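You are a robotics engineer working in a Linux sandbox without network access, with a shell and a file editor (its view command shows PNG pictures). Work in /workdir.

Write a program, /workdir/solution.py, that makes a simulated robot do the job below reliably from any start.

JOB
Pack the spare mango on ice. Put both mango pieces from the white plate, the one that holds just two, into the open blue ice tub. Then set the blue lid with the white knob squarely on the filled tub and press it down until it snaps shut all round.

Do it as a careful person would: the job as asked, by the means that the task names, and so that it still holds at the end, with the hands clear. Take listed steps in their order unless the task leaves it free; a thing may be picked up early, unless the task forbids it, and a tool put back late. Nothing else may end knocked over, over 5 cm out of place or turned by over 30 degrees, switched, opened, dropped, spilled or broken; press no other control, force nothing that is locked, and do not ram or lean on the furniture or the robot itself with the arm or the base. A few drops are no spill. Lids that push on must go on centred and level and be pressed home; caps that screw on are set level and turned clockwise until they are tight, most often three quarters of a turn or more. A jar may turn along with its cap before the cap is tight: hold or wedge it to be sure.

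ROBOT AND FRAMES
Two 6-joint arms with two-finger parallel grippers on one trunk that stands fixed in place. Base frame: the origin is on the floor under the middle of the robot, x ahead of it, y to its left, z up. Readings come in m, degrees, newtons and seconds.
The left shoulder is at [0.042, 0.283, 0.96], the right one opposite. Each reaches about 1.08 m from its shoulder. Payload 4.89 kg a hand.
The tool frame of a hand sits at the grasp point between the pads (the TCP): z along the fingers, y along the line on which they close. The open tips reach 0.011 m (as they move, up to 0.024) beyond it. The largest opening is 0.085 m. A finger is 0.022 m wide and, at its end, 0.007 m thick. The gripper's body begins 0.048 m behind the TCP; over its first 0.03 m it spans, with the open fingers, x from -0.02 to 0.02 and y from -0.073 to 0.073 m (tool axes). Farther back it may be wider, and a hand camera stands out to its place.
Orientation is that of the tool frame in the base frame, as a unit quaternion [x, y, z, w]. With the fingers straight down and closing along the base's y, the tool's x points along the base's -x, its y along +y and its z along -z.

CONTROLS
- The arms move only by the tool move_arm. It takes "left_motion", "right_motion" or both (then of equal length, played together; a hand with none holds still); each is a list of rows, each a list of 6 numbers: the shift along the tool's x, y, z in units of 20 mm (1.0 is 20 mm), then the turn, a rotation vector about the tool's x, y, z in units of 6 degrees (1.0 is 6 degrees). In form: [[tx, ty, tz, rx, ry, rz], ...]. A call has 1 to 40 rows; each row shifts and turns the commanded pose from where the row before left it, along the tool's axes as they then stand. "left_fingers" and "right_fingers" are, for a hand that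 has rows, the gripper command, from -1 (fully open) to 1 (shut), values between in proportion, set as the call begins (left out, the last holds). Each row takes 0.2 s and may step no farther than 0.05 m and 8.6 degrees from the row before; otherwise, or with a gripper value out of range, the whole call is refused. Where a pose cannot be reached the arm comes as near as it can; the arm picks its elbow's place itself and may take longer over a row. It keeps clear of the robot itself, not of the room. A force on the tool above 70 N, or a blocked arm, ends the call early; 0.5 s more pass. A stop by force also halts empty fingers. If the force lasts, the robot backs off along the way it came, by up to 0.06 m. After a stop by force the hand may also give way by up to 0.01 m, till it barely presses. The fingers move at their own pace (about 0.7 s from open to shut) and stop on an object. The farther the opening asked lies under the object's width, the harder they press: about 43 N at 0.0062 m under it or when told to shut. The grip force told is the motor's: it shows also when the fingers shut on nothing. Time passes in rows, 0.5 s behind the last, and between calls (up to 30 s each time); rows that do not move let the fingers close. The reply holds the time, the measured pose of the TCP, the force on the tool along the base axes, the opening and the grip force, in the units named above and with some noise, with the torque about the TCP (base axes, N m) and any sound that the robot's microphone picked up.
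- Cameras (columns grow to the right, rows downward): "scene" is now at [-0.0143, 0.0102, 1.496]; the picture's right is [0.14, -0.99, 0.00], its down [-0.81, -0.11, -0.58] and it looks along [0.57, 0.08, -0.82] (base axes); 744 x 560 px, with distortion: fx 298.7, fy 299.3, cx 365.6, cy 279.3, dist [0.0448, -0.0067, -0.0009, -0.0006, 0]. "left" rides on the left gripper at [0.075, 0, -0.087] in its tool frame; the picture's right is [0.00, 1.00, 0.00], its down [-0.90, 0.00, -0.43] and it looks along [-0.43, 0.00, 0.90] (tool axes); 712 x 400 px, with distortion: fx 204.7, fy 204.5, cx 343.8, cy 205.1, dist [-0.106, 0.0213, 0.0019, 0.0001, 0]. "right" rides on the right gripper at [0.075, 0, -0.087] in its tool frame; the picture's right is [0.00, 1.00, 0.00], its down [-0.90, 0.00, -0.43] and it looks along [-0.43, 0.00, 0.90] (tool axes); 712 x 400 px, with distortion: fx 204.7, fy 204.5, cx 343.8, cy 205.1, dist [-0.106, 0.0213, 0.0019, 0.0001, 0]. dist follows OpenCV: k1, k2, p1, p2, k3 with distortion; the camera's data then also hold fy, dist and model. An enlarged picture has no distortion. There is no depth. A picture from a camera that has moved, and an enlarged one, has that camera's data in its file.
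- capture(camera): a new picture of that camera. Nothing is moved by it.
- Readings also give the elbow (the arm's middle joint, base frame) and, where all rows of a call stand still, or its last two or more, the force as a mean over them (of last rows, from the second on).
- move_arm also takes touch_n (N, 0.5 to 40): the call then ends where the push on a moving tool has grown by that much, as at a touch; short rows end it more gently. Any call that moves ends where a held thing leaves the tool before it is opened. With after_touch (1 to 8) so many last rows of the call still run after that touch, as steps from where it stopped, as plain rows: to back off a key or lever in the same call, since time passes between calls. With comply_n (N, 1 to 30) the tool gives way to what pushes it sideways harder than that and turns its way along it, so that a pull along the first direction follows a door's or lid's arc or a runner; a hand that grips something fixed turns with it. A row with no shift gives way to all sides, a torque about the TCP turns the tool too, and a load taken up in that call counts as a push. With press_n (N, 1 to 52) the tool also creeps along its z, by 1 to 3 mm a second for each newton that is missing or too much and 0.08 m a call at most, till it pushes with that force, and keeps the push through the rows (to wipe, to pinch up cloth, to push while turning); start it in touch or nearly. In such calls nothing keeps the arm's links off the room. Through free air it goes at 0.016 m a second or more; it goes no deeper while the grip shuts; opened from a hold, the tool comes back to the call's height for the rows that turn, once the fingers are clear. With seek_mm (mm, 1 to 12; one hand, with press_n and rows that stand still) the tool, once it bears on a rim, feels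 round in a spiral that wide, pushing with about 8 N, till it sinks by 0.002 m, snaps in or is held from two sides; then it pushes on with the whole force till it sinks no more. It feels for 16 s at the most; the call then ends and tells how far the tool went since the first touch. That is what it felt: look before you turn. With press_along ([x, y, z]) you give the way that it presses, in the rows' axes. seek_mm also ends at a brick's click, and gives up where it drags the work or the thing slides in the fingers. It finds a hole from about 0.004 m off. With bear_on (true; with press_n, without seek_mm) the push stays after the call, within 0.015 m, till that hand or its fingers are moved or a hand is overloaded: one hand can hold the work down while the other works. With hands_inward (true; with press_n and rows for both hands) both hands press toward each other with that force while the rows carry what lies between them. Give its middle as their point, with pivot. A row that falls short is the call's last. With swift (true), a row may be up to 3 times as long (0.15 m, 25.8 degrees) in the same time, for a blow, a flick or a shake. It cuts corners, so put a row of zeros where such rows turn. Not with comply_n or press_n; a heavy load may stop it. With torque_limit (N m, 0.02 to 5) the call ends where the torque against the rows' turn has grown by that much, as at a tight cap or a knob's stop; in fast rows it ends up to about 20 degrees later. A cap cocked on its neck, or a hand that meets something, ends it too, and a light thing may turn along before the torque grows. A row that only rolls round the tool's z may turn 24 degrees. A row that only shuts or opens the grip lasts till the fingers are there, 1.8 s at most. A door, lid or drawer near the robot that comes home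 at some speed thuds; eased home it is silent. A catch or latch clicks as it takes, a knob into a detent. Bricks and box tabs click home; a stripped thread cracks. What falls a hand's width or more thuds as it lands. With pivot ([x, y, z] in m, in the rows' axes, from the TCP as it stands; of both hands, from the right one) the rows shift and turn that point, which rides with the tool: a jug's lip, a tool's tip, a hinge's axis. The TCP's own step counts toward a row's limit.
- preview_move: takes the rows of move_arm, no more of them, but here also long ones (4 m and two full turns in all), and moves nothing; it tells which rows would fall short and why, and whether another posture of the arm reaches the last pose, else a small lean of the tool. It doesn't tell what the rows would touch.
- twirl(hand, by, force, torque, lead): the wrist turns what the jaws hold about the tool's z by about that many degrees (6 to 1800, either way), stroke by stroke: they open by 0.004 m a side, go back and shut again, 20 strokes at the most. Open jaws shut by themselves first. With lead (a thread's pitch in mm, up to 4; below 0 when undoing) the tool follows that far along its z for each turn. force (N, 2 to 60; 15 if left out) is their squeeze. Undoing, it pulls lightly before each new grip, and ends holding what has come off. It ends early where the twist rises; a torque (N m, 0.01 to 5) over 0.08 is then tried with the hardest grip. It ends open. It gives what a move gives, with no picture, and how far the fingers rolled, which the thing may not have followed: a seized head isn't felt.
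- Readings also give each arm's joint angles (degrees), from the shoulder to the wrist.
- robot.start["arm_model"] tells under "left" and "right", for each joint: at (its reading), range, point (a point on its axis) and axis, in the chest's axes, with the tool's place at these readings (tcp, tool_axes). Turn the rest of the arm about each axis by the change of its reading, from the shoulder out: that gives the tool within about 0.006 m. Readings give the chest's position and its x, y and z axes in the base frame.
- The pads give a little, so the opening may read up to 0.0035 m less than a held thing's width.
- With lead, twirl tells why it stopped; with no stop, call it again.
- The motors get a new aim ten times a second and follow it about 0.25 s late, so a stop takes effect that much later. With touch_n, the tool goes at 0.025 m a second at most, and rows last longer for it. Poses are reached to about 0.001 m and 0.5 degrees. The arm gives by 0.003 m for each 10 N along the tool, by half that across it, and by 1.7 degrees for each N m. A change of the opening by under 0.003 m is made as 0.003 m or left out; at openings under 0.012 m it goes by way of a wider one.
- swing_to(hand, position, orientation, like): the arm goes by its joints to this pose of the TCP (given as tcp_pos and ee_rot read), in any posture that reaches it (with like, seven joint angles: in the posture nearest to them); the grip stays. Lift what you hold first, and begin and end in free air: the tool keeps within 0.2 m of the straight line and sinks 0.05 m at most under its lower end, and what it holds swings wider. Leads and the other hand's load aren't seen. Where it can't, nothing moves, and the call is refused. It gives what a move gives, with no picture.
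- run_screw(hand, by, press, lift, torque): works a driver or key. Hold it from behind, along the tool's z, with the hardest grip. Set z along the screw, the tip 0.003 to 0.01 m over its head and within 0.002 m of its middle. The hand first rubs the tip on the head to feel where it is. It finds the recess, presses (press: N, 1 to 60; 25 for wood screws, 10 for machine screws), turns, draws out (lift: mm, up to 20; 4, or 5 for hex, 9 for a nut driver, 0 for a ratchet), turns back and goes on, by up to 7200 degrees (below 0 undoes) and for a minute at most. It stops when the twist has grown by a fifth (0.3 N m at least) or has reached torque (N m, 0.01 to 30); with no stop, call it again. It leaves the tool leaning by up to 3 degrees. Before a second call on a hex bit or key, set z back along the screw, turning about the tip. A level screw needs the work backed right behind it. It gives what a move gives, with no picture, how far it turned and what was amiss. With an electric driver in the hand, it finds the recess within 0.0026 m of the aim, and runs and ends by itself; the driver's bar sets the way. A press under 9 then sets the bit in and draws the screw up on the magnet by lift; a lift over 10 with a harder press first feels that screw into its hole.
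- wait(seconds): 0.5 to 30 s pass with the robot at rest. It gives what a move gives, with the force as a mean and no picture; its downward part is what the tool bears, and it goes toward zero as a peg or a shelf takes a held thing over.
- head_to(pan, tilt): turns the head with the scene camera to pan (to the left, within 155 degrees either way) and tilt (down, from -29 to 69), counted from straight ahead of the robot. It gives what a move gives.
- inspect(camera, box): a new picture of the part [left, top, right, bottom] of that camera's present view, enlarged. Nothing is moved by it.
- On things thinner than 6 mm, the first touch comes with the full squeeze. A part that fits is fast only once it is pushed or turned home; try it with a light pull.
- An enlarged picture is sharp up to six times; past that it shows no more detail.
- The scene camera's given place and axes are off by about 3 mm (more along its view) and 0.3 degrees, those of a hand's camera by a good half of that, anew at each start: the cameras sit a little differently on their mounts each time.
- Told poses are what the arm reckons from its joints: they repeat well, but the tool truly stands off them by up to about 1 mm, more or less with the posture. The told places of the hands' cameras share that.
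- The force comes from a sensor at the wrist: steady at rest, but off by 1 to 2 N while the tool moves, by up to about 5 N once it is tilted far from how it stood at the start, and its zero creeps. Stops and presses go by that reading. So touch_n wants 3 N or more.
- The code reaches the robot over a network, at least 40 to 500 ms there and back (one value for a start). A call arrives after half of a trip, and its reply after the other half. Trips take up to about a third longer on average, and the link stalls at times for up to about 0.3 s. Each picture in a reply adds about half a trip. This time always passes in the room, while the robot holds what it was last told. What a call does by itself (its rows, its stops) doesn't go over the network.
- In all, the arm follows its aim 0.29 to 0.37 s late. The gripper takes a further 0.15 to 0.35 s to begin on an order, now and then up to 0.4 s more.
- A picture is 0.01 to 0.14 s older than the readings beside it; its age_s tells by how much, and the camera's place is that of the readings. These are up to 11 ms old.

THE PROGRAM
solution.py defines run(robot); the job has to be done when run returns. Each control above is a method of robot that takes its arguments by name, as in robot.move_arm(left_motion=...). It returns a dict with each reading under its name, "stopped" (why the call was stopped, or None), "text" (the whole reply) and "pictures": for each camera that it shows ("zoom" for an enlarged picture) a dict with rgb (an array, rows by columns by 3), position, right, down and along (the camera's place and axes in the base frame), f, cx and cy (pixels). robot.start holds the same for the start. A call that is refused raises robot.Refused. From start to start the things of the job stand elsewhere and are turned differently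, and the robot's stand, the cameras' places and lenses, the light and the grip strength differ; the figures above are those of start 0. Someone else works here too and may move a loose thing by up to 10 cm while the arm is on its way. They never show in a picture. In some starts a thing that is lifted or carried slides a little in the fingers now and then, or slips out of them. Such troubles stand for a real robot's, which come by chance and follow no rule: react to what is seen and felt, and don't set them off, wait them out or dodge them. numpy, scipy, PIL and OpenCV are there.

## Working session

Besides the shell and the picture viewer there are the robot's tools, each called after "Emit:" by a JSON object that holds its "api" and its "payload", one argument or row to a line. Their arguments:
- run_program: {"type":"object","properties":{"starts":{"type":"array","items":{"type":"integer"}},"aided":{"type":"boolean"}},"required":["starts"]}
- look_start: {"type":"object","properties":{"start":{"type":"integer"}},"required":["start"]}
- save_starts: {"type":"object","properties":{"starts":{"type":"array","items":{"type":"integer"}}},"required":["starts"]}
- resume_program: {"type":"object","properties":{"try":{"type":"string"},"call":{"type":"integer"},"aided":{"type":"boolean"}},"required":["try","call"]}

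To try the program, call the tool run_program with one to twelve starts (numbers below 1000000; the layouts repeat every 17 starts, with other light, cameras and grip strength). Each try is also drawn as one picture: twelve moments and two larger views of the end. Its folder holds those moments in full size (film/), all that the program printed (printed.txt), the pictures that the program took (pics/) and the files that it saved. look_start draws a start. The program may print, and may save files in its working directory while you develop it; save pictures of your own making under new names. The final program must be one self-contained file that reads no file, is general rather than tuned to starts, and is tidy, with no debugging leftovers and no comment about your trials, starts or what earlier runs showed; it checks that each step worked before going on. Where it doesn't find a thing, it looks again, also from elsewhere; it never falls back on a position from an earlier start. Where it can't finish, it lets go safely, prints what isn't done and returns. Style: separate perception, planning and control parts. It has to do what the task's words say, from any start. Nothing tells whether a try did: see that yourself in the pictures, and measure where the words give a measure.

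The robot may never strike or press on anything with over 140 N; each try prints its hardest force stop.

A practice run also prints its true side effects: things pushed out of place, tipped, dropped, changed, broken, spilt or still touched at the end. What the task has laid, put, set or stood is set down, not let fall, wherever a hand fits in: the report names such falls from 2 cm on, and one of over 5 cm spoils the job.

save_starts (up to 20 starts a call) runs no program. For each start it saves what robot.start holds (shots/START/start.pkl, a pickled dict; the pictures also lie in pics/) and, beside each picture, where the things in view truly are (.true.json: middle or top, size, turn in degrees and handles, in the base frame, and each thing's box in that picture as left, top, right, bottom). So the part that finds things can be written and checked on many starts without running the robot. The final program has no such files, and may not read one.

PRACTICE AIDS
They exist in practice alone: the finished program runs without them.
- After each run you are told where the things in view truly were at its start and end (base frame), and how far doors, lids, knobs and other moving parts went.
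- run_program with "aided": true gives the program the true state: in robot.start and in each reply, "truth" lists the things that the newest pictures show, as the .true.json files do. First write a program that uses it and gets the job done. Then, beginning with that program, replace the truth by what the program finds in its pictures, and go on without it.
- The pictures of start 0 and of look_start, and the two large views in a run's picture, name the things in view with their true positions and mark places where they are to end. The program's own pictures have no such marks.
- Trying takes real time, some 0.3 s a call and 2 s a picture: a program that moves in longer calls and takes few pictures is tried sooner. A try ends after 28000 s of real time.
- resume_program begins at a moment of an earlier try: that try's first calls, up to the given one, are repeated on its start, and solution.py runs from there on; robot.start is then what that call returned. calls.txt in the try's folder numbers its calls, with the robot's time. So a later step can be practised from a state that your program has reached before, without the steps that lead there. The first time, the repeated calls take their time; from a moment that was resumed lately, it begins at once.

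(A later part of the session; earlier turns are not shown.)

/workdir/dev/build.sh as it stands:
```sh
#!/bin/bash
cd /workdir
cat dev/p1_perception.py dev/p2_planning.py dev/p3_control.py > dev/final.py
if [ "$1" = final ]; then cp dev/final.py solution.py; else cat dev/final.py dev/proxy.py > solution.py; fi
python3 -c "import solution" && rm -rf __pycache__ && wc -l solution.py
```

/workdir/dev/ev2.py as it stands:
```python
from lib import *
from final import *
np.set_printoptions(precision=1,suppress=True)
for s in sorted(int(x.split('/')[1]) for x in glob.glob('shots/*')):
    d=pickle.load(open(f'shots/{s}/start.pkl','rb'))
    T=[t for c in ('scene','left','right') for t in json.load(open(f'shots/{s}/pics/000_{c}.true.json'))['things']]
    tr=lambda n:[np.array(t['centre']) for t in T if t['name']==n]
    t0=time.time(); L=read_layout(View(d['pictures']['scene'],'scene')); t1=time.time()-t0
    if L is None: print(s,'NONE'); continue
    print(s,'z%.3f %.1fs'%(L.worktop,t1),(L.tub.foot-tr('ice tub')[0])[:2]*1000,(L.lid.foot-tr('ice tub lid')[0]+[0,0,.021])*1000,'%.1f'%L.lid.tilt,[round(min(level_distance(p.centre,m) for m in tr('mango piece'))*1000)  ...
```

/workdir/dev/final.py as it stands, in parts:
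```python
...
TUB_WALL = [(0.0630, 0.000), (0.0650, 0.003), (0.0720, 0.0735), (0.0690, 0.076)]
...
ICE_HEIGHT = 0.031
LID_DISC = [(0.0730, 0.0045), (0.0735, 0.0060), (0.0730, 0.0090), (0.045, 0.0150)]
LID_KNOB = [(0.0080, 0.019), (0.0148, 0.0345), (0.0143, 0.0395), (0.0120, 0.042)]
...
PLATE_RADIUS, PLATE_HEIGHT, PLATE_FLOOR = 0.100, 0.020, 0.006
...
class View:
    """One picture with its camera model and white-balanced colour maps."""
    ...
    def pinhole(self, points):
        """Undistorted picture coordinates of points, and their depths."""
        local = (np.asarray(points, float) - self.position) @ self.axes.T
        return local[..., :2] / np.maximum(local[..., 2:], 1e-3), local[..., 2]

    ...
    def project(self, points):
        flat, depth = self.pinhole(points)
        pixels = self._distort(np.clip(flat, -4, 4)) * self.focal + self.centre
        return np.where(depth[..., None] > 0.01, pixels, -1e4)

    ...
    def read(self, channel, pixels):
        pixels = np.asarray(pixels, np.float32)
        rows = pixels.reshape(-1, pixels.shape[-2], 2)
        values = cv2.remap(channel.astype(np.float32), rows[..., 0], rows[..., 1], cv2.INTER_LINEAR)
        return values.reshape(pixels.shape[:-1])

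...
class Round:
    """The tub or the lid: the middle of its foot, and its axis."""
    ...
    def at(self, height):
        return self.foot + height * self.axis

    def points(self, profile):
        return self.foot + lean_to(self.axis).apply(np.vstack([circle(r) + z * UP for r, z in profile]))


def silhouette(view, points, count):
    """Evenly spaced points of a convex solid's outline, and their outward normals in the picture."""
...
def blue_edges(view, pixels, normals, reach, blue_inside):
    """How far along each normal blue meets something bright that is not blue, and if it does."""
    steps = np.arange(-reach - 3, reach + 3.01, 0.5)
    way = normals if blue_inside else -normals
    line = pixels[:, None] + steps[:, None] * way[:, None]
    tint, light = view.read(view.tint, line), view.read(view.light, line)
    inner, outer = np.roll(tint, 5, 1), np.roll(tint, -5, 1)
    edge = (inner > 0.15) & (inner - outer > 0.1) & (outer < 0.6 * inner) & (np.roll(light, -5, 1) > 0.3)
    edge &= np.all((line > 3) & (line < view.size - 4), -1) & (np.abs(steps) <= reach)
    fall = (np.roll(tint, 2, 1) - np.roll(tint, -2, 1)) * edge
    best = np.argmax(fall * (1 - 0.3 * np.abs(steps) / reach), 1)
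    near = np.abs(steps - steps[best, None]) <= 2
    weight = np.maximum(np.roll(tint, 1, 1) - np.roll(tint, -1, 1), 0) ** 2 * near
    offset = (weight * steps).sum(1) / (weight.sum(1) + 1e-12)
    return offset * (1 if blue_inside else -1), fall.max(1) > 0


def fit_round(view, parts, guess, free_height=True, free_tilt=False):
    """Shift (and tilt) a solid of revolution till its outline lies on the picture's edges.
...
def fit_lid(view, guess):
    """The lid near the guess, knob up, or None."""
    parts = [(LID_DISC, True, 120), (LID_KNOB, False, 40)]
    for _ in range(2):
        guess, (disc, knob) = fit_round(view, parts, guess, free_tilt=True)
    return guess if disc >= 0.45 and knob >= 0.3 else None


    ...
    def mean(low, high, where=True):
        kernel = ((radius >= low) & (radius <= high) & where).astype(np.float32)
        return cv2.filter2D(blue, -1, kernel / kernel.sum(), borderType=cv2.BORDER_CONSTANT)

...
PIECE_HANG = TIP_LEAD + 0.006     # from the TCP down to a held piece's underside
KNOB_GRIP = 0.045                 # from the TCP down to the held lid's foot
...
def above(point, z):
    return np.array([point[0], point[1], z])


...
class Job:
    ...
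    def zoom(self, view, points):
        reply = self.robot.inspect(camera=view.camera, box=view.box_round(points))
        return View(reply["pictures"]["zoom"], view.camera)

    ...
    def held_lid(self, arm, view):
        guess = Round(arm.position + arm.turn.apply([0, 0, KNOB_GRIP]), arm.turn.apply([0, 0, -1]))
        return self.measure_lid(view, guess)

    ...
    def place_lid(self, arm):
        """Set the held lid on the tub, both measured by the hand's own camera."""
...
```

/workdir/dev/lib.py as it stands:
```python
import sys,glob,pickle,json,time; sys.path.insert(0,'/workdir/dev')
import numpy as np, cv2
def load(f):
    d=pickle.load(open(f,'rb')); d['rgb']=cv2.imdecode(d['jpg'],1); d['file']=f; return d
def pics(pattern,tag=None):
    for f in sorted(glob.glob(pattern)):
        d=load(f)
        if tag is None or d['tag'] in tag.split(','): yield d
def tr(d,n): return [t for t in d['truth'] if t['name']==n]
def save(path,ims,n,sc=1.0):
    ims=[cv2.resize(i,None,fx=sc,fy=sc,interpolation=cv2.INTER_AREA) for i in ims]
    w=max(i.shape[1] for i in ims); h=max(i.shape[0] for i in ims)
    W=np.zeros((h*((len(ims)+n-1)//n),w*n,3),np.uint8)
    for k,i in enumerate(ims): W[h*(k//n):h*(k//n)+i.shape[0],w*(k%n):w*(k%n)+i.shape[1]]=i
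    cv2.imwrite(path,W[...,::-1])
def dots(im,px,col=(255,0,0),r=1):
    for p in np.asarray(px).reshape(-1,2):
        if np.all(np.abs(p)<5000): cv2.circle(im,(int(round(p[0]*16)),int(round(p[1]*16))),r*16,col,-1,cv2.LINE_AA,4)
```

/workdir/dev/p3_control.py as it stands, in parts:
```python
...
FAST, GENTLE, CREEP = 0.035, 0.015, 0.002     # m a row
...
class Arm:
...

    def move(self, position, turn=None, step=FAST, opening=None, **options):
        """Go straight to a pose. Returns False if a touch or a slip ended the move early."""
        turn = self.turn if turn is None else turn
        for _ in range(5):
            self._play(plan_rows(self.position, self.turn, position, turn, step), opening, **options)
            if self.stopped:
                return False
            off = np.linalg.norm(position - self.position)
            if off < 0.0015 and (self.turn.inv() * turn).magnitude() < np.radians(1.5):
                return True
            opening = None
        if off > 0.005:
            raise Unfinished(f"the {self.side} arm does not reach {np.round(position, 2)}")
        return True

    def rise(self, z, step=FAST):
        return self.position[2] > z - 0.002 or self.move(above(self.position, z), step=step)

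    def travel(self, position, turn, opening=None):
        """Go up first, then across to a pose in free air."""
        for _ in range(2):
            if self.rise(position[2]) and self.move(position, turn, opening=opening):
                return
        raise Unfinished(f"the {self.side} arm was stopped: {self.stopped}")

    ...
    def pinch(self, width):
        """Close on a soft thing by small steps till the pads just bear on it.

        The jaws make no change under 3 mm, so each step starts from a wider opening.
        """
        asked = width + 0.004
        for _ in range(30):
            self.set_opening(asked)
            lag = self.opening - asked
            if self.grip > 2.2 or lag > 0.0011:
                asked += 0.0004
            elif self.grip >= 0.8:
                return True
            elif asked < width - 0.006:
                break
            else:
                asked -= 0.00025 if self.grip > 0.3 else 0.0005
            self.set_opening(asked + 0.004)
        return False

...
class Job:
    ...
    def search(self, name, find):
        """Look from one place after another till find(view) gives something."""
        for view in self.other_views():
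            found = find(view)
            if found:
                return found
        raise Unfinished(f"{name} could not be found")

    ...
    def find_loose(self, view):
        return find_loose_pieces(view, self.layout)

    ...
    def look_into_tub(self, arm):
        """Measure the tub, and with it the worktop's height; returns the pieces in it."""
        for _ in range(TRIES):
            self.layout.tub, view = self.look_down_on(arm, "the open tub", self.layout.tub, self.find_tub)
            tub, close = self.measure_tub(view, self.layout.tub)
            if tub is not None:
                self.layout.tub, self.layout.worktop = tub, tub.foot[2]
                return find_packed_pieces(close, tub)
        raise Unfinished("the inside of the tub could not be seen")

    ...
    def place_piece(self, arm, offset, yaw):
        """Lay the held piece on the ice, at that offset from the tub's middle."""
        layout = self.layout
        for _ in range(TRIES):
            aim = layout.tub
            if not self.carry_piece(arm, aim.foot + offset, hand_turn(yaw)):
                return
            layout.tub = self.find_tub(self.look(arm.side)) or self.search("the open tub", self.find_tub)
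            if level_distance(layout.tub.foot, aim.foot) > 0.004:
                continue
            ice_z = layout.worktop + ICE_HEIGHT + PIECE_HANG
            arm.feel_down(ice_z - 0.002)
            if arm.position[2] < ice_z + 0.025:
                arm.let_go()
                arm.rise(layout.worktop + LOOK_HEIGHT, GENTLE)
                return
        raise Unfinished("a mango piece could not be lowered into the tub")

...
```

Emit:
{"api": "run_program", "payload": {
  "starts": [7,8],
  "aided": true
}}

```text
start 7: the program ran to its end; ended at 218 s after 172 calls; force stops 0; side effects: none; picture: runs/013_start7/film.png
truly, at the start (base frame, m): mango piece middle [0.608, 0.152, 0.867], turned -91.0 degrees; ice tub middle [0.577, -0.043, 0.888], turned 129.0 degrees; mango piece middle [0.61, 0.21, 0.867], turned -90.0 degrees; side plate middle [0.61, 0.18, 0.86], turned -90.0 degrees; ice tub lid middle [0.61, -0.25, 0.871], turned -90.0 degrees
truly, at the end (base frame, m): mango piece middle [0.555, -0.038, 0.89], turned 6.0 degrees; ice tub middle [0.577, -0.043, 0.888], turned 129.0 degrees; mango piece middle [0.602, -0.046, 0.891], turned -12.0 degrees; ice tub lid middle [0.61, -0.251, 0.871], turned -90.0 degrees
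truly, parts that move: blender speed dial turns from 0 (shut) to 120 (open) degrees: 0 at the start, 0 to 0 on the way, 0 at the end; pulse button slides from 0 (shut) to 3 (open) mm: -0 at the start, -0 to -0 on the way, -0 at the end; left counter cupboard door turns from 0 (shut) to 108 (open) degrees: 0 at the start, 0 to 0 on the way, 0 at the end; right counter cupboard door turns from 0 (shut) to 108 (open) degrees: 0 at the start, 0 to 0 on the way, 0 at the end
Stopped: the lid could not be set on the tub. Not done: pressing the lid shut on the tub.
calls 172 clock 217.5

start 8: the program ran to its end; ended at 194 s after 126 calls; force stops 0; side effects: none; picture: runs/013_start8/film.png
truly, at the start (base frame, m): mango piece middle [0.608, 0.151, 0.867], turned -91.0 degrees; ice tub middle [0.546, -0.054, 0.888], turned -24.0 degrees; mango piece middle [0.61, 0.21, 0.867], turned -90.0 degrees; ice tub lid middle [0.61, -0.25, 0.871], turned -90.0 degrees; drinking glass middle [0.775, -0.15, 0.912], turned -70.0 degrees; drinking glass middle [0.79, -0.27, 0.912], turned -50.0 degrees; side plate middle [0.61, 0.18, 0.86], turned -90.0 degrees; drinking glass middle [0.8, -0.4, 0.912], turned -30.0 degrees; drinking glass middle [0.785, -0.03, 0.912], turned -90.0 degrees
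truly, at the end (base frame, m): mango piece middle [0.525, -0.053, 0.891], turned 4.0 degrees; ice tub middle [0.546, -0.054, 0.888], turned -24.0 degrees; mango piece middle [0.571, -0.055, 0.891], turned -9.0 degrees
truly, parts that move: blender speed dial turns from 0 (shut) to 120 (open) degrees: 0 at the start, 0 to 0 on the way, 0 at the end; pulse button slides from 0 (shut) to 3 (open) mm: -0 at the start, -0 to -0 on the way, -0 at the end; left counter cupboard door turns from 0 (shut) to 108 (open) degrees: 0 at the start, 0 to 0 on the way, 0 at the end; right counter cupboard door turns from 0 (shut) to 108 (open) degrees: 0 at the start, 0 to 0 on the way, 0 at the end
Both mango pieces are in the tub and its lid is snapped shut.
calls 126 clock 193.9
```

```bash
cd /workdir; cut -c1-190 runs/013_start8/log.txt | grep -v "pinch" ; echo; grep -n "place_lid" runs/013_start7/log.txt | head -22 | cut -c1-170
```

```text
#0 _run_code start [piece [0.608, 0.151, 0.867] y-91 t13] [tub [0.546, -0.054, 0.888] y-24 t0] [piece [0.61, 0.21, 0.867] y-90 t2] [lid [0.61, -0.25, 0.871] y-90 t0] [plate [0.61, 0.18, 0.86
#1 take_arm.park.travel.move r t3.6 p[0.3994, -0.4503, 1.182] F[0.6, -0.6, -0.4] w85.2 g0.0 ask85.00
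#2 look_into_tub.look_down_on.travel.move l t6.2 p[0.5505, -0.0561, 1.0417] F[0.0, -0.2, -0.4] w85.2 g0.0 ask85.00
#3 look_into_tub.look_down_on capture left
#4 look_into_tub.measure_tub inspect left
#5 pick_piece.aim_at_piece.travel.rise.move l t8.0 p[0.5505, -0.056, 1.0453] F[-0.5, 0.1, -1.0] w85.2 g0.0
#6 pick_piece.aim_at_piece.travel.move l t10.2 p[0.613, 0.1517, 1.0453] F[-0.8, -0.5, 0.0] w85.2 g0.0
#7 pick_piece.aim_at_piece capture left
#8 pick_piece.aim_at_piece inspect left
#9 pick_piece.aim_at_piece.travel.move l t14.4 p[0.6072, 0.1536, 1.0451] F[0.1, -0.1, -0.3] w85.2 g0.1
#10 pick_piece.aim_at_piece capture left
#11 pick_piece.aim_at_piece inspect left
#12 pick_piece.move l t16.7 p[0.6057, 0.1557, 0.916] F[-0.1, 0.1, -0.1] w49.1 g0.1 ask49.54 [lid [0.61, -0.25, 0.871] y-90 t0]
#13 pick_piece capture left
#14 pick_piece.feel_down.move l t22.1 p[0.6062, 0.1555, 0.8771] F[-0.3, -0.1, 0.5] w49.1 g0.1 STOP stopped in row 22 (left hand): the force on the tool changed by as muc
#15 pick_piece.move l t23.2 p[0.606, 0.1555, 0.8831] F[-0.1, -0.9, -0.3] w49.1 g0.0
#16 pick_piece.piece_in_jaws capture left
#38 pick_piece.carry_piece.move l t58.5 p[0.6063, 0.1552, 0.9757] F[-0.4, 0.0, -0.5] w28.9 g0.6 [piece [0.608, 0.151, 0.959] y-91 t13]
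#39 pick_piece.carry_piece.piece_in_jaws capture left
#40 place_piece.carry_piece.move l t62.9 p[0.521, -0.0544, 0.9764] F[-0.6, 0.1, -0.2] w28.9 g1.0 [piece [0.525, -0.053, 0.96] y4 t12]
#41 place_piece.carry_piece.piece_in_jaws capture left
#42 place_piece capture left
#43 place_piece.feel_down.move l t71.0 p[0.5207, -0.0543, 0.9105] F[-0.3, 0.0, -0.4] w28.9 g0.8 [piece [0.525, -0.053, 0.894] y4 t12]
#44 place_piece.let_go.set_opening l t72.3 p[0.5207, -0.0543, 0.9105] F[-0.2, 0.3, -0.2] w36.8 g0.1 ask36.90 [piece [0.525, -0.053, 0.891] y4 t11]
#45 place_piece.rise.move l t74.9 p[0.5207, -0.0542, 1.0447] F[-0.5, -0.4, 0.4] w36.8 g0.0
#46 look_into_tub.look_down_on.travel.move l t76.5 p[0.5438, -0.0548, 1.0449] F[-0.3, -0.2, -0.7] w85.2 g0.0 ask85.00
#47 look_into_tub.look_down_on capture left
#48 look_into_tub.measure_tub inspect left
#49 pick_piece.aim_at_piece.travel.move l t79.7 p[0.6061, 0.1574, 1.0439] F[-0.4, -0.3, -0.3] w85.2 g0.1
#50 pick_piece.aim_at_piece capture left
#51 pick_piece.aim_at_piece.travel.move l t83.0 p[0.6088, 0.2082, 1.0455] F[-0.6, -0.4, -0.6] w85.2 g0.0
#52 pick_piece.aim_at_piece capture left
#53 pick_piece.aim_at_piece inspect left
#54 pick_piece.move l t85.4 p[0.6103, 0.2119, 0.9157] F[-0.9, 0.5, 0.3] w48.4 g0.1 ask47.88
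#55 pick_piece capture left
#56 pick_piece.feel_down.move l t90.8 p[0.6107, 0.2118, 0.8774] F[-0.9, 0.1, 1.3] w48.4 g0.3 STOP stopped in row 22 (left hand): the force on the tool changed by as muc
#57 pick_piece.move l t91.8 p[0.6103, 0.2121, 0.8829] F[-0.4, 0.1, 0.4] w48.4 g0.1
#58 pick_piece.piece_in_jaws capture left
#76 pick_piece.carry_piece.move l t121.4 p[0.6107, 0.2116, 0.9765] F[-0.6, -0.4, -0.4] w27.9 g0.9 [piece [0.611, 0.209, 0.96] y-92 t2]
#77 pick_piece.carry_piece.piece_in_jaws capture left
#78 place_piece.carry_piece.move l t126.2 p[0.5681, -0.0543, 0.9748] F[0.0, -0.6, -0.4] w27.9 g1.0 [piece [0.571, -0.055, 0.958] y-8 t2] [lid [0.61, -0.25, 0.871] y-90 t0]
#79 place_piece.carry_piece.piece_in_jaws capture left
#80 place_piece capture left
#81 place_piece.feel_down.move l t134.2 p[0.5688, -0.0543, 0.9108] F[0.0, -0.2, 0.7] w27.9 g1.0 [piece [0.571, -0.054, 0.895] y-9 t2]
#82 place_piece.let_go.set_opening l t135.6 p[0.5688, -0.0543, 0.9108] F[-0.3, -0.3, 0.7] w36.0 g0.1 ask35.90 [piece [0.571, -0.055, 0.891] y-9 t3]
#83 place_piece.rise.move l t138.2 p[0.5681, -0.0539, 1.0453] F[0.6, -1.1, -0.3] w36.0 g0.1
#84 look_into_tub.look_down_on.travel.move l t139.9 p[0.543, -0.0543, 1.0453] F[0.0, -0.2, -0.2] w85.2 g0.0 ask85.00
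#85 look_into_tub.look_down_on capture left
#86 look_into_tub.measure_tub inspect left
#87 take_arm.park.travel.rise.move l t142.3 p[0.5442, -0.055, 1.1842] F[0.6, 0.1, -0.5] w85.2 g0.0
#88 take_arm.park.travel.rise.move l t143.3 p[0.543, -0.0546, 1.1853] F[-0.4, 0.1, 0.0] w85.2 g0.0
#89 take_arm.park.travel.move l t147.1 p[0.4002, 0.4509, 1.1877] F[0.0, -0.2, 0.0] w85.2 g0.0 ask85.00
#90 take_arm.park.travel.move l t148.2 p[0.4005, 0.4497, 1.186] F[-0.2, -1.1, 1.2] w85.2 g0.1
#91 look_down_on.travel.move r t151.0 p[0.6165, -0.2532, 1.0436] F[0.2, -0.9, -0.2] w85.2 g0.1 ask85.00
#92 look_down_on capture right
#93 measure_lid inspect right
#94 pick_lid.reach_knob.move r t153.5 p[0.6078, -0.2491, 0.9286] F[0.3, -1.1, -0.3] w60.5 g0.1 ask60.00 [plate [0.61, 0.18, 0.86] y-90 t0]
#95 pick_lid.reach_knob capture right
#96 pick_lid.move r t156.5 p[0.6082, -0.2491, 0.8959] F[0.5, -1.1, -0.2] w60.1 g0.0
#97 pick_lid.set_opening r t158.8 p[0.6081, -0.2491, 0.8959] F[0.7, -0.6, 0.1] w29.3 g28.9 ask0.00
#98 place_lid.carry_lid.move r t161.0 p[0.6079, -0.2494, 0.9937] F[0.7, -1.6, -1.3] w29.3 g28.6 [lid [0.61, -0.25, 0.969] y-90 t0]
#99 place_lid.carry_lid.move r t163.0 p[0.5446, -0.2048, 0.9936] F[0.6, -1.3, -1.4] w29.3 g29.1 [lid [0.546, -0.205, 0.969] y-90 t0]
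#100 place_lid capture right
#101 place_lid.tub_from_head capture scene
#102 place_lid.tub_from_head inspect scene
#103 place_lid.measure_tub inspect right
#104 place_lid.carry_lid.move r t167.5 p[0.5433, -0.0531, 0.995] F[0.7, -1.4, -0.8] w29.3 g28.6 [lid [0.545, -0.053, 0.97] y-90 t1]
#105 place_lid capture right
#106 place_lid.held_lid.measure_lid inspect right
#107 place_lid.tub_from_head capture scene
#108 place_lid.tub_from_head inspect scene
#109 place_lid.carry_lid.move r t169.9 p[0.5434, -0.0539, 0.9836] F[0.4, -0.9, -0.8] w29.3 g28.6 [lid [0.545, -0.054, 0.959] y-90 t1]
#110 place_lid.feel_down.move r t172.6 p[0.5436, -0.0538, 0.9695] F[0.7, -0.5, 0.1] w29.3 g28.8 STOP stopped in row 10 (right hand): the force on the tool changed by as mu [lid [0.545, -0.05
#111 place_lid.let_go.set_opening r t173.8 p[0.5435, -0.0539, 0.9694] F[0.6, -0.7, -0.7] w37.6 g0.1 ask37.30
#112 look_down_on.travel.rise.move r t175.2 p[0.5437, -0.0538, 1.0447] F[0.8, -0.8, -0.3] w37.6 g0.0
#113 look_down_on.travel.move r t176.9 p[0.5438, -0.0535, 1.0454] F[0.8, -0.8, -0.4] w84.8 g0.1 ask85.00
#114 look_down_on capture right
#115 measure_lid inspect right
#116 lid_is_on capture scene
#117 lid_is_on inspect scene
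#118 press_lid.reach_knob.move r t180.5 p[0.5429, -0.0531, 1.0017] F[0.9, -1.3, -0.6] w0.0 g18.7 ask0.00
#119 press_lid.reach_knob capture right
#120 press_lid.feel_down.move r t183.5 p[0.5429, -0.0529, 0.9893] F[0.7, -1.3, 0.8] w0.0 g19.5 STOP stopped in row 9 (right hand): the force on the tool changed by as muc
#121 press_lid.press r t184.9 p[0.5431, -0.0527, 0.9891] F[0.2, -1.6, 8.2] w0.0 g19.2
#122 press_lid.press r t186.3 p[0.5427, -0.0527, 0.9878] F[-2.8, -3.0, 17.7] w0.0 g18.6 HEARD snap [lid [0.546, -0.054, 0.943] y-90 t0]
#123 park.travel.rise.move r t188.4 p[0.5426, -0.0527, 1.176] F[0.3, -1.1, -0.7] w0.0 g18.5
#124 park.travel.rise.move r t189.4 p[0.5429, -0.0527, 1.1847] F[0.5, -0.9, -1.0] w0.0 g18.3
#125 park.travel.move r t192.8 p[0.3999, -0.4504, 1.1854] F[0.6, -0.5, -0.6] w85.2 g0.2 ask85.00
#126 park.travel.move l t193.9 p[0.4009, 0.4499, 1.1845] F[-0.4, 0.4, -0.5] w85.2 g0.1 ask85.00

100:#99 place_lid.carry_lid.move r t150.9 p[0.6099, -0.2503, 0.9879] F[0.4, 0.9, -0.9] w29.3 g42.4 [lid [0.61, -0.25, 0.964] y-90 t0]
101:#100 place_lid.carry_lid.move r t152.7 p[0.5783, -0.1917, 0.9874] F[0.4, -0.1, -0.4] w29.3 g42.6 [lid [0.578, -0.192, 0.963] y-90 t0]
102:#101 place_lid capture right
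103:#102 place_lid.tub_from_head capture scene
104:#103 place_lid.tub_from_head inspect scene
105:#104 place_lid.measure_tub inspect right
106:#105 place_lid.carry_lid.move r t156.0 p[0.5778, -0.0435, 0.9879] F[0.0, 0.4, -1.0] w29.3 g43.1 [lid [0.578, -0.043, 0.964] y-91 t0]
107:#106 place_lid capture right
108:#107 place_lid.held_lid.measure_lid inspect right
109:#108 place_lid.tub_from_head capture scene
110:#109 place_lid.tub_from_head inspect scene
111:#110 place_lid.carry_lid.move r t157.5 p[0.5779, -0.0437, 0.9881] F[-0.1, 0.3, -0.6] w29.3 g42.5
112:#111 place_lid.carry_lid.move r t160.3 p[0.5776, -0.1936, 0.9877] F[0.0, 1.0, -0.8] w29.3 g42.7 [lid [0.578, -0.194, 0.963] y-90 t0]
113:#112 place_lid capture right
114:#113 place_lid.tub_from_head capture scene
115:#114 place_lid.tub_from_head inspect scene
116:#115 place_lid.measure_tub inspect right
117:#116 place_lid.carry_lid.move r t163.8 p[0.5757, -0.0437, 0.9874] F[0.2, 0.5, -0.5] w29.3 g43.2 [lid [0.576, -0.044, 0.963] y-90 t0]
118:#117 place_lid capture right
119:#118 place_lid.held_lid.measure_lid inspect right
120:#119 place_lid.tub_from_head capture scene
121:#120 place_lid.tub_from_head inspect scene
```

```bash
cd /workdir; cat > dev/dbg6.py <<'E'
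from lib import *
from final import *
np.set_printoptions(precision=1,suppress=True,linewidth=200)
ims=[]
for run in sys.argv[1:]:
  for d in list(pics(f'runs/{run}/pic_*zoom.pkl','place_lid.tub_from_head,place_lid.held_lid.measure_lid,place_lid.measure_tub'))[:4]:
    v=View(d,d['camera']); tag=d['tag']; im=d['rgb'].copy()
    if 'held' in tag:
        p=np.array(d['last']['right_tcp_pos']); g=Round(p-[0,0,KNOB_GRIP]); parts=[(LID_DISC, True, 120), (LID_KNOB, False, 40)]
        a,sh=fit_round(v,parts,g,free_tilt=True);a,sh=fit_round(v,parts,a,free_tilt=True)
    else:
        g=Round(np.array(tr(d,'ice tub')[0]['centre'])-[0,0,.038]); parts=[(TUB_WALL,True,140)]
        a,sh=fit_round(v,parts,g,free_height='head' not in tag)
    print(d['file'],tag,(a.foot-g.foot)*1000,np.round(sh,2)*100,a.tilt)
    for pr,_,c in parts: dots(im,v.project(silhouette(v,a.points(pr),c)[0]))
    ims.append(im)
save('/tmp/a.png',ims,4,0.6)
E
python3 dev/dbg6.py 013_start7 013_start8
```

```text
runs/013_start7/pic_103_zoom.pkl place_lid.tub_from_head [-5.6 -1.1 -0. ] [63.] 0.0
runs/013_start7/pic_104_zoom.pkl place_lid.measure_tub [-0.3 -0.4  1. ] [60.] 0.0
runs/013_start7/pic_107_zoom.pkl place_lid.held_lid.measure_lid [ 0.2 -0.3  0.6] [85. 62.] 0.27622181485186137
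runs/013_start7/pic_109_zoom.pkl place_lid.tub_from_head [-4.6 -1.2  0. ] [23.] 0.0
runs/013_start8/pic_102_zoom.pkl place_lid.tub_from_head [ 4.8 -2.1  0. ] [74.] 0.0
runs/013_start8/pic_103_zoom.pkl place_lid.measure_tub [-2.7  1.   1.9] [69.] 0.0
runs/013_start8/pic_106_zoom.pkl place_lid.held_lid.measure_lid [-0.1  0.8 -0.2] [85. 62.] 0.8319665189738026
runs/013_start8/pic_108_zoom.pkl place_lid.tub_from_head [ 4.3 -2.1  0. ] [32.] 0.0
```

View /tmp/a.png

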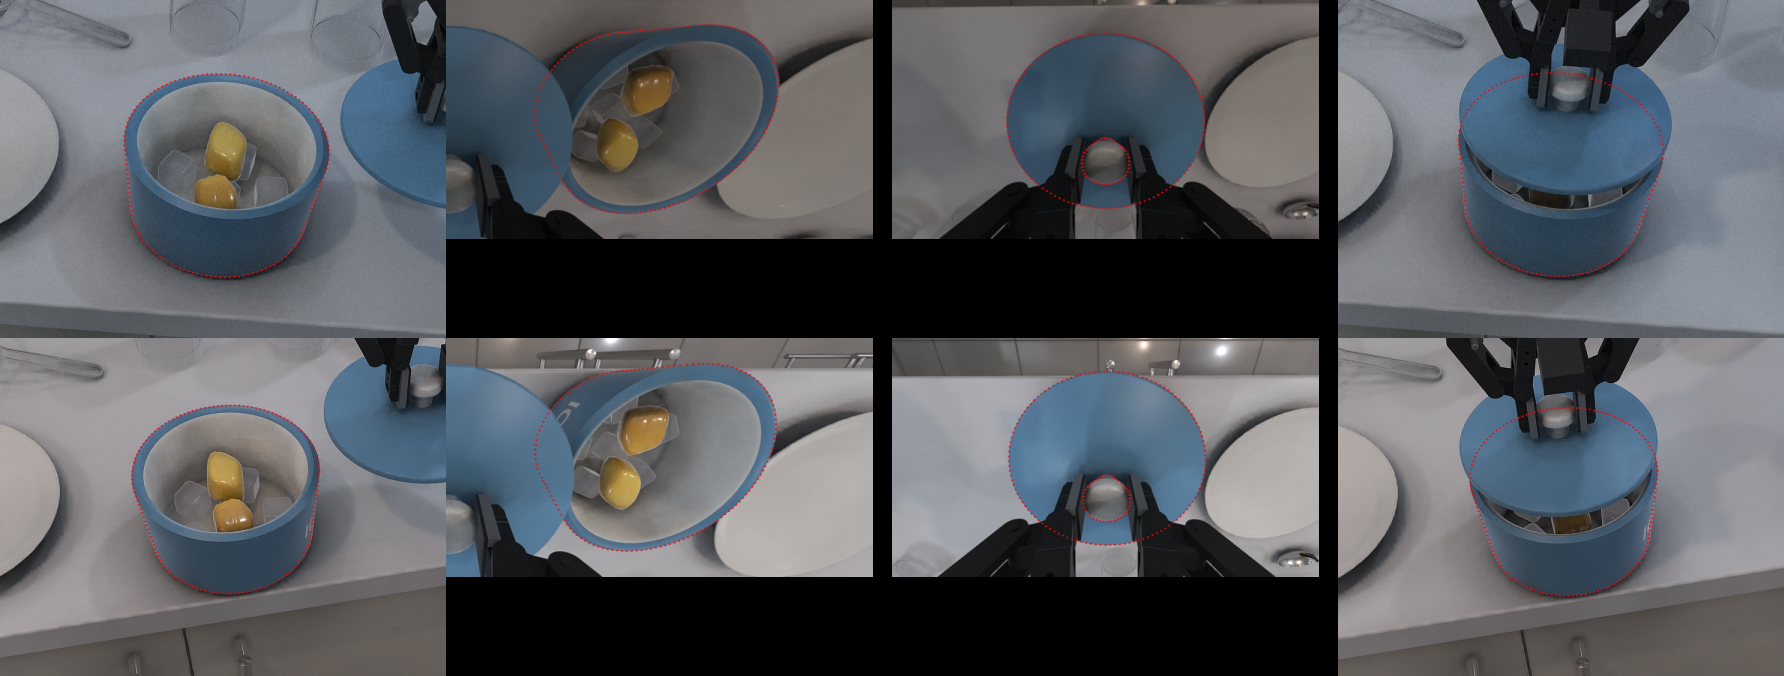

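```bash
cd /workdir; cat > dev/dbg7.py <<'E'
from lib import *
from final import *
np.set_printoptions(precision=2,suppress=True,linewidth=220)
ds=list(pics('runs/010_start*/pic_001_zoom.pkl'))+[load('runs/013_start7/pic_103_zoom.pkl'),load('runs/013_start8/pic_102_zoom.pkl')]
for d in ds:
    v=View(d,'scene'); g=Round(np.array(tr(d,'ice tub')[0]['centre'])-[0,0,.038]); a,sh=fit_round(v,[(TUB_WALL,True,140)],g)
    o,n=silhouette(v,a.points(TUB_WALL),140); px=v.project(o); pix=v.pinhole(a.at(.03))[1]/v.focal[0]
    off,f=blue_edges(v,px,n,0.003/pix,True); h=o[:,2]-a.foot[2]
    print(d['file'],'%.2f'%sh[0],'pix %.2f'%(pix*1e3),[ '%s %.2f %.2f'%(nm,f[m].mean(),np.median(off[m&f])*pix*1e3) for nm,m in (('foot',h<0.004),('low',(h>.004)&(h<.025)),('mid',(h>=.025)&(h<.05)),('up',(h>=.05)&(h<.073)),('top',h>=.073))])
    k=np.argmax(px[:,1]); line=px[k]+np.arange(-12,13,1.5)[:,None]*n[k]
    print('   tint',v.read(v.tint,line)); print('   lght',v.read(v.light,line))
d=load('runs/013_start7/pic_107_zoom.pkl'); v=View(d,'r'); print(np.percentile(v.light[260:390,100:230],[5,25,50,75]))
E
python3 dev/dbg7.py
```

```text
runs/010_start1/pic_001_zoom.pkl 0.83 pix 0.43 ['foot 0.81 -0.17', 'low 0.22 0.37', 'mid 0.50 0.36', 'up 0.90 -0.06', 'top 1.00 0.01']
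   tint [0.26 0.26 0.26 0.25 0.25 0.25 0.23 0.17 0.12 0.1  0.08 0.07 0.06 0.06 0.06 0.06 0.06]
   lght [0.44 0.44 0.43 0.43 0.43 0.42 0.4  0.41 0.38 0.31 0.34 0.4  0.47 0.52 0.57 0.6  0.62]
runs/010_start2/pic_001_zoom.pkl 0.84 pix 0.54 ['foot 0.77 -0.04', 'low 0.44 0.26', 'mid 0.50 0.38', 'up 0.90 0.04', 'top 1.00 -0.03']
   tint [0.22 0.22 0.22 0.21 0.21 0.21 0.2  0.16 0.09 0.04 0.03 0.03 0.03 0.02 0.02 0.02 0.02]
   lght [0.44 0.45 0.45 0.44 0.43 0.42 0.4  0.42 0.39 0.32 0.33 0.39 0.44 0.51 0.58 0.63 0.67]
runs/010_start3/pic_001_zoom.pkl 0.81 pix 0.39 ['foot 0.73 -0.18', 'low 0.12 0.43', 'mid 0.50 0.42', 'up 1.00 0.03', 'top 1.00 0.01']
   tint [0.24 0.24 0.23 0.23 0.24 0.23 0.21 0.16 0.1  0.06 0.05 0.06 0.06 0.05 0.05 0.05 0.05]
   lght [0.41 0.4  0.4  0.4  0.39 0.38 0.37 0.39 0.41 0.34 0.35 0.37 0.4  0.42 0.45 0.49 0.54]
runs/010_start4/pic_001_zoom.pkl 0.82 pix 0.44 ['foot 0.81 -0.16', 'low 0.11 0.57', 'mid 0.55 0.51', 'up 1.00 -0.01', 'top 1.00 -0.01']
   tint [0.27 0.26 0.26 0.26 0.26 0.26 0.26 0.23 0.15 0.12 0.08 0.07 0.07 0.07 0.07 0.07 0.07]
   lght [0.44 0.44 0.44 0.43 0.41 0.41 0.4  0.4  0.39 0.32 0.33 0.35 0.38 0.44 0.5  0.53 0.55]
runs/010_start5/pic_001_zoom.pkl 0.73 pix 0.40 ['foot 0.60 0.00', 'low 0.00 nan', 'mid 0.20 -2.51', 'up 1.00 -0.31', 'top 1.00 0.00']
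   tint [0.22 0.21 0.21 0.21 0.21 0.2  0.2  0.18 0.1  0.06 0.03 0.03 0.03 0.03 0.03 0.03 0.03]
   lght [0.49 0.49 0.48 0.47 0.47 0.46 0.46 0.47 0.51 0.39 0.39 0.41 0.45 0.5  0.54 0.57 0.6 ]
runs/010_start6/pic_001_zoom.pkl 0.80 pix 0.41 ['foot 0.71 -0.05', 'low 0.12 0.37', 'mid 0.55 0.38', 'up 1.00 0.07', 'top 1.00 -0.01']
   tint [0.21 0.21 0.21 0.21 0.21 0.2  0.2  0.16 0.09 0.04 0.02 0.02 0.02 0.01 0.01 0.   0.  ]
   lght [0.52 0.51 0.51 0.51 0.5  0.49 0.47 0.48 0.47 0.42 0.43 0.45 0.51 0.57 0.63 0.69 0.71]
runs/013_start7/pic_103_zoom.pkl 0.63 pix 0.44 ['foot 0.37 -0.19', 'low 0.00 nan', 'mid 0.00 nan', 'up 0.89 -0.79', 'top 1.00 0.03']
   tint [ 0.21  0.21  0.21  0.19  0.2   0.2   0.19  0.15  0.07  0.07  0.04  0.03  0.02  0.    0.01 -0.   -0.  ]
   lght [0.4  0.39 0.39 0.4  0.39 0.38 0.37 0.37 0.37 0.24 0.24 0.26 0.39 0.51 0.55 0.57 0.6 ]
runs/013_start8/pic_102_zoom.pkl 0.74 pix 0.48 ['foot 0.68 0.02', 'low 0.00 nan', 'mid 0.00 nan', 'up 1.00 -0.67', 'top 1.00 -0.01']
   tint [ 0.24  0.23  0.23  0.23  0.23  0.23  0.23  0.17  0.11  0.03 -0.01 -0.02 -0.02 -0.02 -0.02 -0.01 -0.01]
   lght [0.43 0.43 0.43 0.43 0.43 0.43 0.42 0.43 0.31 0.27 0.3  0.39 0.54 0.66 0.71 0.73 0.67]
[0.06 0.13 0.81 0.94]
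numpy/_core/fromnumeric.py:3860: RuntimeWarning: Mean of empty slice.
  return _methods._mean(a, axis=axis, dtype=dtype,
numpy/_core/_methods.py:144: RuntimeWarning: invalid value encountered in scalar divide
  ret = ret.dtype.type(ret / rcount)
```

```bash
cd /workdir; cat > dev/dbg7.py <<'E'
from lib import *
from final import *
np.set_printoptions(precision=2,suppress=True,linewidth=220)
ds=[load('runs/010_start5/pic_001_zoom.pkl'),load('runs/013_start7/pic_103_zoom.pkl'),load('runs/013_start8/pic_102_zoom.pkl')]
for d in ds:
    v=View(d,'scene'); g=Round(np.array(tr(d,'ice tub')[0]['centre'])-[0,0,.038]); a,sh=fit_round(v,[(TUB_WALL,True,140)],g)
    o,n=silhouette(v,a.points(TUB_WALL),140); px=v.project(o); h=o[:,2]-a.foot[2]
    ks=np.where((h>.02)&(h<.04))[0]
    for k in (ks[0],ks[-1]):
        line=px[k]+np.arange(-16,7,1.5)[:,None]*n[k]
        print('   tint',v.read(v.tint,line)); print('   lght',v.read(v.light,line))
E
python3 dev/dbg7.py
```

```text
   tint [0.24 0.22 0.2  0.17 0.16 0.15 0.15 0.14 0.13 0.13 0.11 0.08 0.06 0.04 0.03 0.03]
   lght [0.78 0.78 0.73 0.7  0.72 0.73 0.75 0.77 0.8  0.82 0.85 0.88 0.85 0.84 0.83 0.82]
   tint [0.23 0.21 0.18 0.16 0.15 0.14 0.14 0.13 0.13 0.12 0.11 0.09 0.06 0.03 0.01 0.01]
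   lght [0.6  0.6  0.59 0.61 0.63 0.64 0.65 0.66 0.68 0.71 0.74 0.79 0.72 0.6  0.6  0.62]
   tint [0.17 0.16 0.17 0.16 0.14 0.14 0.14 0.14 0.14 0.13 0.12 0.09 0.07 0.06 0.05 0.05]
   lght [0.52 0.53 0.54 0.55 0.55 0.57 0.59 0.6  0.61 0.63 0.67 0.71 0.65 0.57 0.58 0.58]
   tint [ 0.16  0.16  0.15  0.15  0.15  0.15  0.15  0.14  0.12  0.11  0.1   0.08  0.04  0.   -0.02 -0.02]
   lght [0.58 0.59 0.6  0.63 0.63 0.66 0.67 0.7  0.72 0.74 0.76 0.81 0.79 0.71 0.72 0.74]
   tint [0.21 0.2  0.18 0.18 0.17 0.16 0.16 0.15 0.14 0.13 0.12 0.09 0.07 0.05 0.05 0.05]
   lght [0.6  0.56 0.57 0.57 0.58 0.59 0.6  0.62 0.63 0.65 0.68 0.69 0.57 0.55 0.55 0.56]
   tint [ 0.18  0.16  0.15  0.15  0.15  0.14  0.14  0.13  0.13  0.12  0.1   0.07  0.02 -0.01 -0.02 -0.02]
   lght [0.6  0.6  0.61 0.62 0.63 0.65 0.67 0.69 0.72 0.75 0.8  0.83 0.73 0.71 0.71 0.72]
```

```bash
cd /workdir; python3 - <<'E'
s=open('dev/p1_perception.py').read()
s=s.replace('''    steps = np.arange(-reach - 3, reach + 3.01, 0.5)''','''    steps = np.arange(-reach - 8, reach + 3.01, 0.5)''')
s=s.replace('''    edge = (inner > 0.15) & (inner - outer > 0.1) & (outer < 0.6 * inner) & (np.roll(light, -5, 1) > 0.3)
''','''    deep = np.roll(ndimage.maximum_filter1d(tint, 12, axis=1), 10, 1)    # the blue fades near an outline
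    edge = (deep > 0.13) & (inner - outer > 0.05) & (outer < 0.6 * inner) & (np.roll(light, -5, 1) > 0.2)
''')
open('dev/p1_perception.py','w').write(s)
E
dev/build.sh; python3 dev/dbg6.py 013_start7 013_start8; python3 dev/ev2.py | cut -c1-80
cat > dev/dbg8.py <<'E'
from lib import *
from final import *
np.set_printoptions(precision=1,suppress=True,linewidth=200)
for d in pics('runs/010_start*/pic_*zoom.pkl','scene_tub,hover,scene_set,top_tub'):
    v=View(d,'x'); tag=d['tag']
    g=Round(np.array(tr(d,'ice tub')[0]['centre'])-[0,0,.038]); parts=[(TUB_WALL,True,140)]
    o=''
    if tag=='scene_set':
        t=tr(d,'ice tub lid')[0]; lg=Round(np.array(t['centre'])-[0,0,0.021]); l=fit_lid(v,lg); a,sh=fit_round(v,parts,Round(l.at(-0.074)),free_height=False)
        o='lid-tub %s true %s'%((l.foot-a.foot)[:2]*1000,(lg.foot-g.foot)[:2]*1000)
    else: a,sh=fit_round(v,parts,g,free_height=tag=='top_tub')
    print(d['file'][9:23],tag,(a.foot-g.foot)*1000,np.round(sh,2)*100,o)
E
python3 dev/dbg8.py | sort -k2,2 -s
```

```text
1010 solution.py
runs/013_start7/pic_103_zoom.pkl place_lid.tub_from_head [-5.5 -1.  -0. ] [92.] 0.0
runs/013_start7/pic_104_zoom.pkl place_lid.measure_tub [-0.4 -0.7  1.2] [73.] 0.0
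runs/013_start7/pic_107_zoom.pkl place_lid.held_lid.measure_lid [ 0.2 -0.3  0.6] [86. 62.] 0.26880384437879434
runs/013_start7/pic_109_zoom.pkl place_lid.tub_from_head [-4.9 -1.2  0. ] [53.] 0.0
runs/013_start8/pic_102_zoom.pkl place_lid.tub_from_head [ 4.6 -1.9  0. ] [96.] 0.0
runs/013_start8/pic_103_zoom.pkl place_lid.measure_tub [-2.9  0.7  2.1] [82.] 0.0
runs/013_start8/pic_106_zoom.pkl place_lid.held_lid.measure_lid [-0.1  0.8 -0.2] [85. 62.] 0.8329636355784693
runs/013_start8/pic_108_zoom.pkl place_lid.tub_from_head [ 4.3 -2.1  0. ] [52.] 0.0
0 z0.844 1.1s [3.3 2.2] [  5.    0.4 -11.5] 0.3 [7, 4] []
1 z0.847 1.2s [1.7 7.9] [ 5.2  6.4 -6.5] 0.2 [11, 9] []
2 z0.854 1.2s [-4.8  3.4] [-1.4  2.4 -3.9] 0.6 [7, 7] []
3 z0.853 1.0s [1.9 3. ] [2.8 2.5 0.8] 0.4 [4, 7] []
4 z0.854 1.1s [2.2 4.5] [2.1 3.5 0.5] 0.5 [8, 5] []
5 z0.851 1.0s [0.6 5.1] [ 1.1  4.9 -1.6] 0.5 [9, 7] []
6 z0.858 1.1s [2.2 0.7] [ 6.  -0.3  1.7] 0.7 [5, 2] []
7 z0.848 1.0s [-2.  -0.5] [-3.5 -1.4 -3.3] 0.4 [3, 2] []
8 z0.853 1.0s [ 3.7 -1.5] [ 6.1 -2.9  0.4] 0.1 [2, 3] []
9 z0.845 1.0s [2.5 5.2] [ 2.4  4.7 -7.6] 0.5 [7, 9] []
10 z0.850 1.0s [-5.6  1.5] [-4.6 -0.1 -5.2] 0.7 [7, 6] []
11 z0.858 1.1s [1.  0.3] [ 7.4 -3.7 -1.3] 0.3 [1, 4] []
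12 z0.855 1.1s [ 4.9 -1.2] [ 8.1 -3.1 -1. ] 0.2 [4, 4] []
13 z0.850 1.0s [ 7.1 -1.5] [11.1 -3.4 -4.6] 0.1 [7, 6] []
14 z0.853 1.1s [2.6 1.6] [ 4.3  0.2 -1.8] 0.4 [5, 3] []
15 z0.845 1.0s [10.9 -2.2] [13.4 -4.3 -9. ] 0.4 [10, 11] []
16 z0.847 1.0s [-2.7  1.1] [-3.1  0.2 -4.2] 0.5 [5, 4] []
start1/pic_077 hover [-2.3  7.4  0. ] [57.] 
start2/pic_075 hover [-4.2  2.6  0. ] [61.] 
start3/pic_077 hover [2.8 2.7 0. ] [61.] 
start4/pic_075 hover [3.1 3.6 0. ] [61.] 
start5/pic_077 hover [-0.4  4.4  0. ] [51.] 
start6/pic_083 hover [7.3 0.3 0. ] [55.] 
start1/pic_086 scene_set [ 1.2  6.9 -4.6] [51.] lid-tub [-0.9  0.2] true [-1.  0.]
start2/pic_084 scene_set [-2.6  2.3 -2. ] [57.] lid-tub [-0.2 -0. ] true [0. 0.]
start3/pic_086 scene_set [2.6 2.1 0.6] [54.] lid-tub [-0.2  0.3] true [1. 0.]
start4/pic_084 scene_set [2.9 3.7 0.4] [58.] lid-tub [-0.5 -0.1] true [0. 0.]
start5/pic_086 scene_set [-0.   4.3 -0.7] [49.] lid-tub [0.1 0.2] true [0. 0.]
start6/pic_092 scene_set [ 4.4 -0.1  3.7] [54.] lid-tub [-0.3  0.5] true [0. 0.]
start1/pic_001 scene_tub [-3.4  7.5 -0. ] [94.] 
start2/pic_001 scene_tub [-4.4  2.8  0. ] [99.] 
start3/pic_001 scene_tub [3.2 2.1 0. ] [89.] 
start4/pic_001 scene_tub [3.6 3.4 0. ] [97.] 
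start5/pic_001 scene_tub [-0.2  4.3  0. ] [97.] 
start6/pic_001 scene_tub [ 7.9 -0.5  0. ] [68.] 
start1/pic_032 top_tub [ 0.8  1.2 -0.3] [100.] 
start1/pic_065 top_tub [ 0.7  1.2 -0.2] [100.] 
start2/pic_032 top_tub [-1.3 -1.5  2.4] [96.] 
start2/pic_063 top_tub [-1.3 -1.3  2.7] [96.] 
start3/pic_032 top_tub [-2.6  0.6 -2.7] [100.] 
start3/pic_065 top_tub [-2.4  0.8 -3. ] [100.] 
start4/pic_032 top_tub [ 0.4 -0.5  0.1] [100.] 
start4/pic_063 top_tub [ 0.2 -0.4 -0.2] [100.] 
start5/pic_032 top_tub [ 1.  -0.3 -0.6] [99.] 
start5/pic_065 top_tub [ 0.9 -0.5 -0.8] [98.] 
start6/pic_034 top_tub [ 0.4 -1.8 -1.7] [100.] 
start6/pic_071 top_tub [ 0.1 -1.5 -1.7] [100.] 
```

```bash
cd /workdir; python3 - <<'E'
s=open('dev/p3_control.py').read()
s=s.replace("def move(self, position, turn=None, step=FAST, opening=None, **options):","def move(self, position, turn=None, step=FAST, opening=None, within=0.0015, **options):")
s=s.replace("if off < 0.0015 and","if off < within and")
s=s.replace("return self.position[2] > z - 0.002 or self.move(above(self.position, z), step=step)","return self.position[2] > z - 0.01 or self.move(above(self.position, z), step=step, within=0.01)")
s=s.replace("self.move(position, turn, opening=opening):\n                return\n","self.move(position, turn, opening=opening, within=0.005):\n                return\n")
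s=s.replace("asked = width + 0.004\n        for","asked = width + 0.003\n        for")
s=s.replace('''                self.layout.tub, self.layout.worktop = tub, tub.foot[2]
''','''                self.layout.tub, self.layout.worktop = tub, tub.foot[2]
                self.layout.loose = self.find_loose(view) or self.layout.loose
''')
s=s.replace('''            ice_z = layout.worktop + ICE_HEIGHT + PIECE_HANG
''','''            ice_z = ICE_HEIGHT + min(layout.worktop + PIECE_HANG, arm.taken_from[0][2] - PLATE_FLOOR)
''')
open('dev/p3_control.py','w').write(s)
E
dev/build.sh
cat > dev/rep.py <<'E'
import sys,glob,re,itertools
for run in sorted(glob.glob('/workdir/runs/%s_start*'%sys.argv[1]),key=lambda r:int(r.split('start')[1])):
    L=open(run+'/log.txt').read().splitlines()
    tags=[l.split()[1] for l in L]
    n=lambda p:sum(bool(re.search(p,l)) for l in L)
    grips=[re.search(r'w([\d.]+) g([\d.]+) ask([\d.]+)',a).groups() for a,b in zip(L,L[1:]) if 'pinch' in a and 'pinch' not in b]
    gmax=max([float(re.search(r' g([\d.]+)',l).group(1)) for l in L if 'pinch' in l]+[0])
    snap=[re.search(r'F\[.*?, ([-\d.]+)\]',l).group(1)+'@'+l.split()[1].split('.')[0] for l in L if 'snap' in l]
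    odd=[l.split()[0]+' '+l[l.index('STOP'):][:75] for l in L if 'STOP' in l and 'feel_down' not in l]
    snd=[l.split()[0]+' '+l[l.index('HEARD'):][:14] for l in L if 'HEARD' in l and 'snap' not in l]
    print(run.split('/')[-1],'calls',len(L)-1,'picks',n('pick_piece.feel_down'),'aims',n('aim_at_piece capture'),'lidpicks',n('pick_lid.set_opening'),'sidelooks',n('place_lid.measure_tub'),'search',n('search'),'/'.join(g[1] for g in grips),'gmax',gmax,snap,odd or '',snd or '')
E
```

```text
1011 solution.py
```

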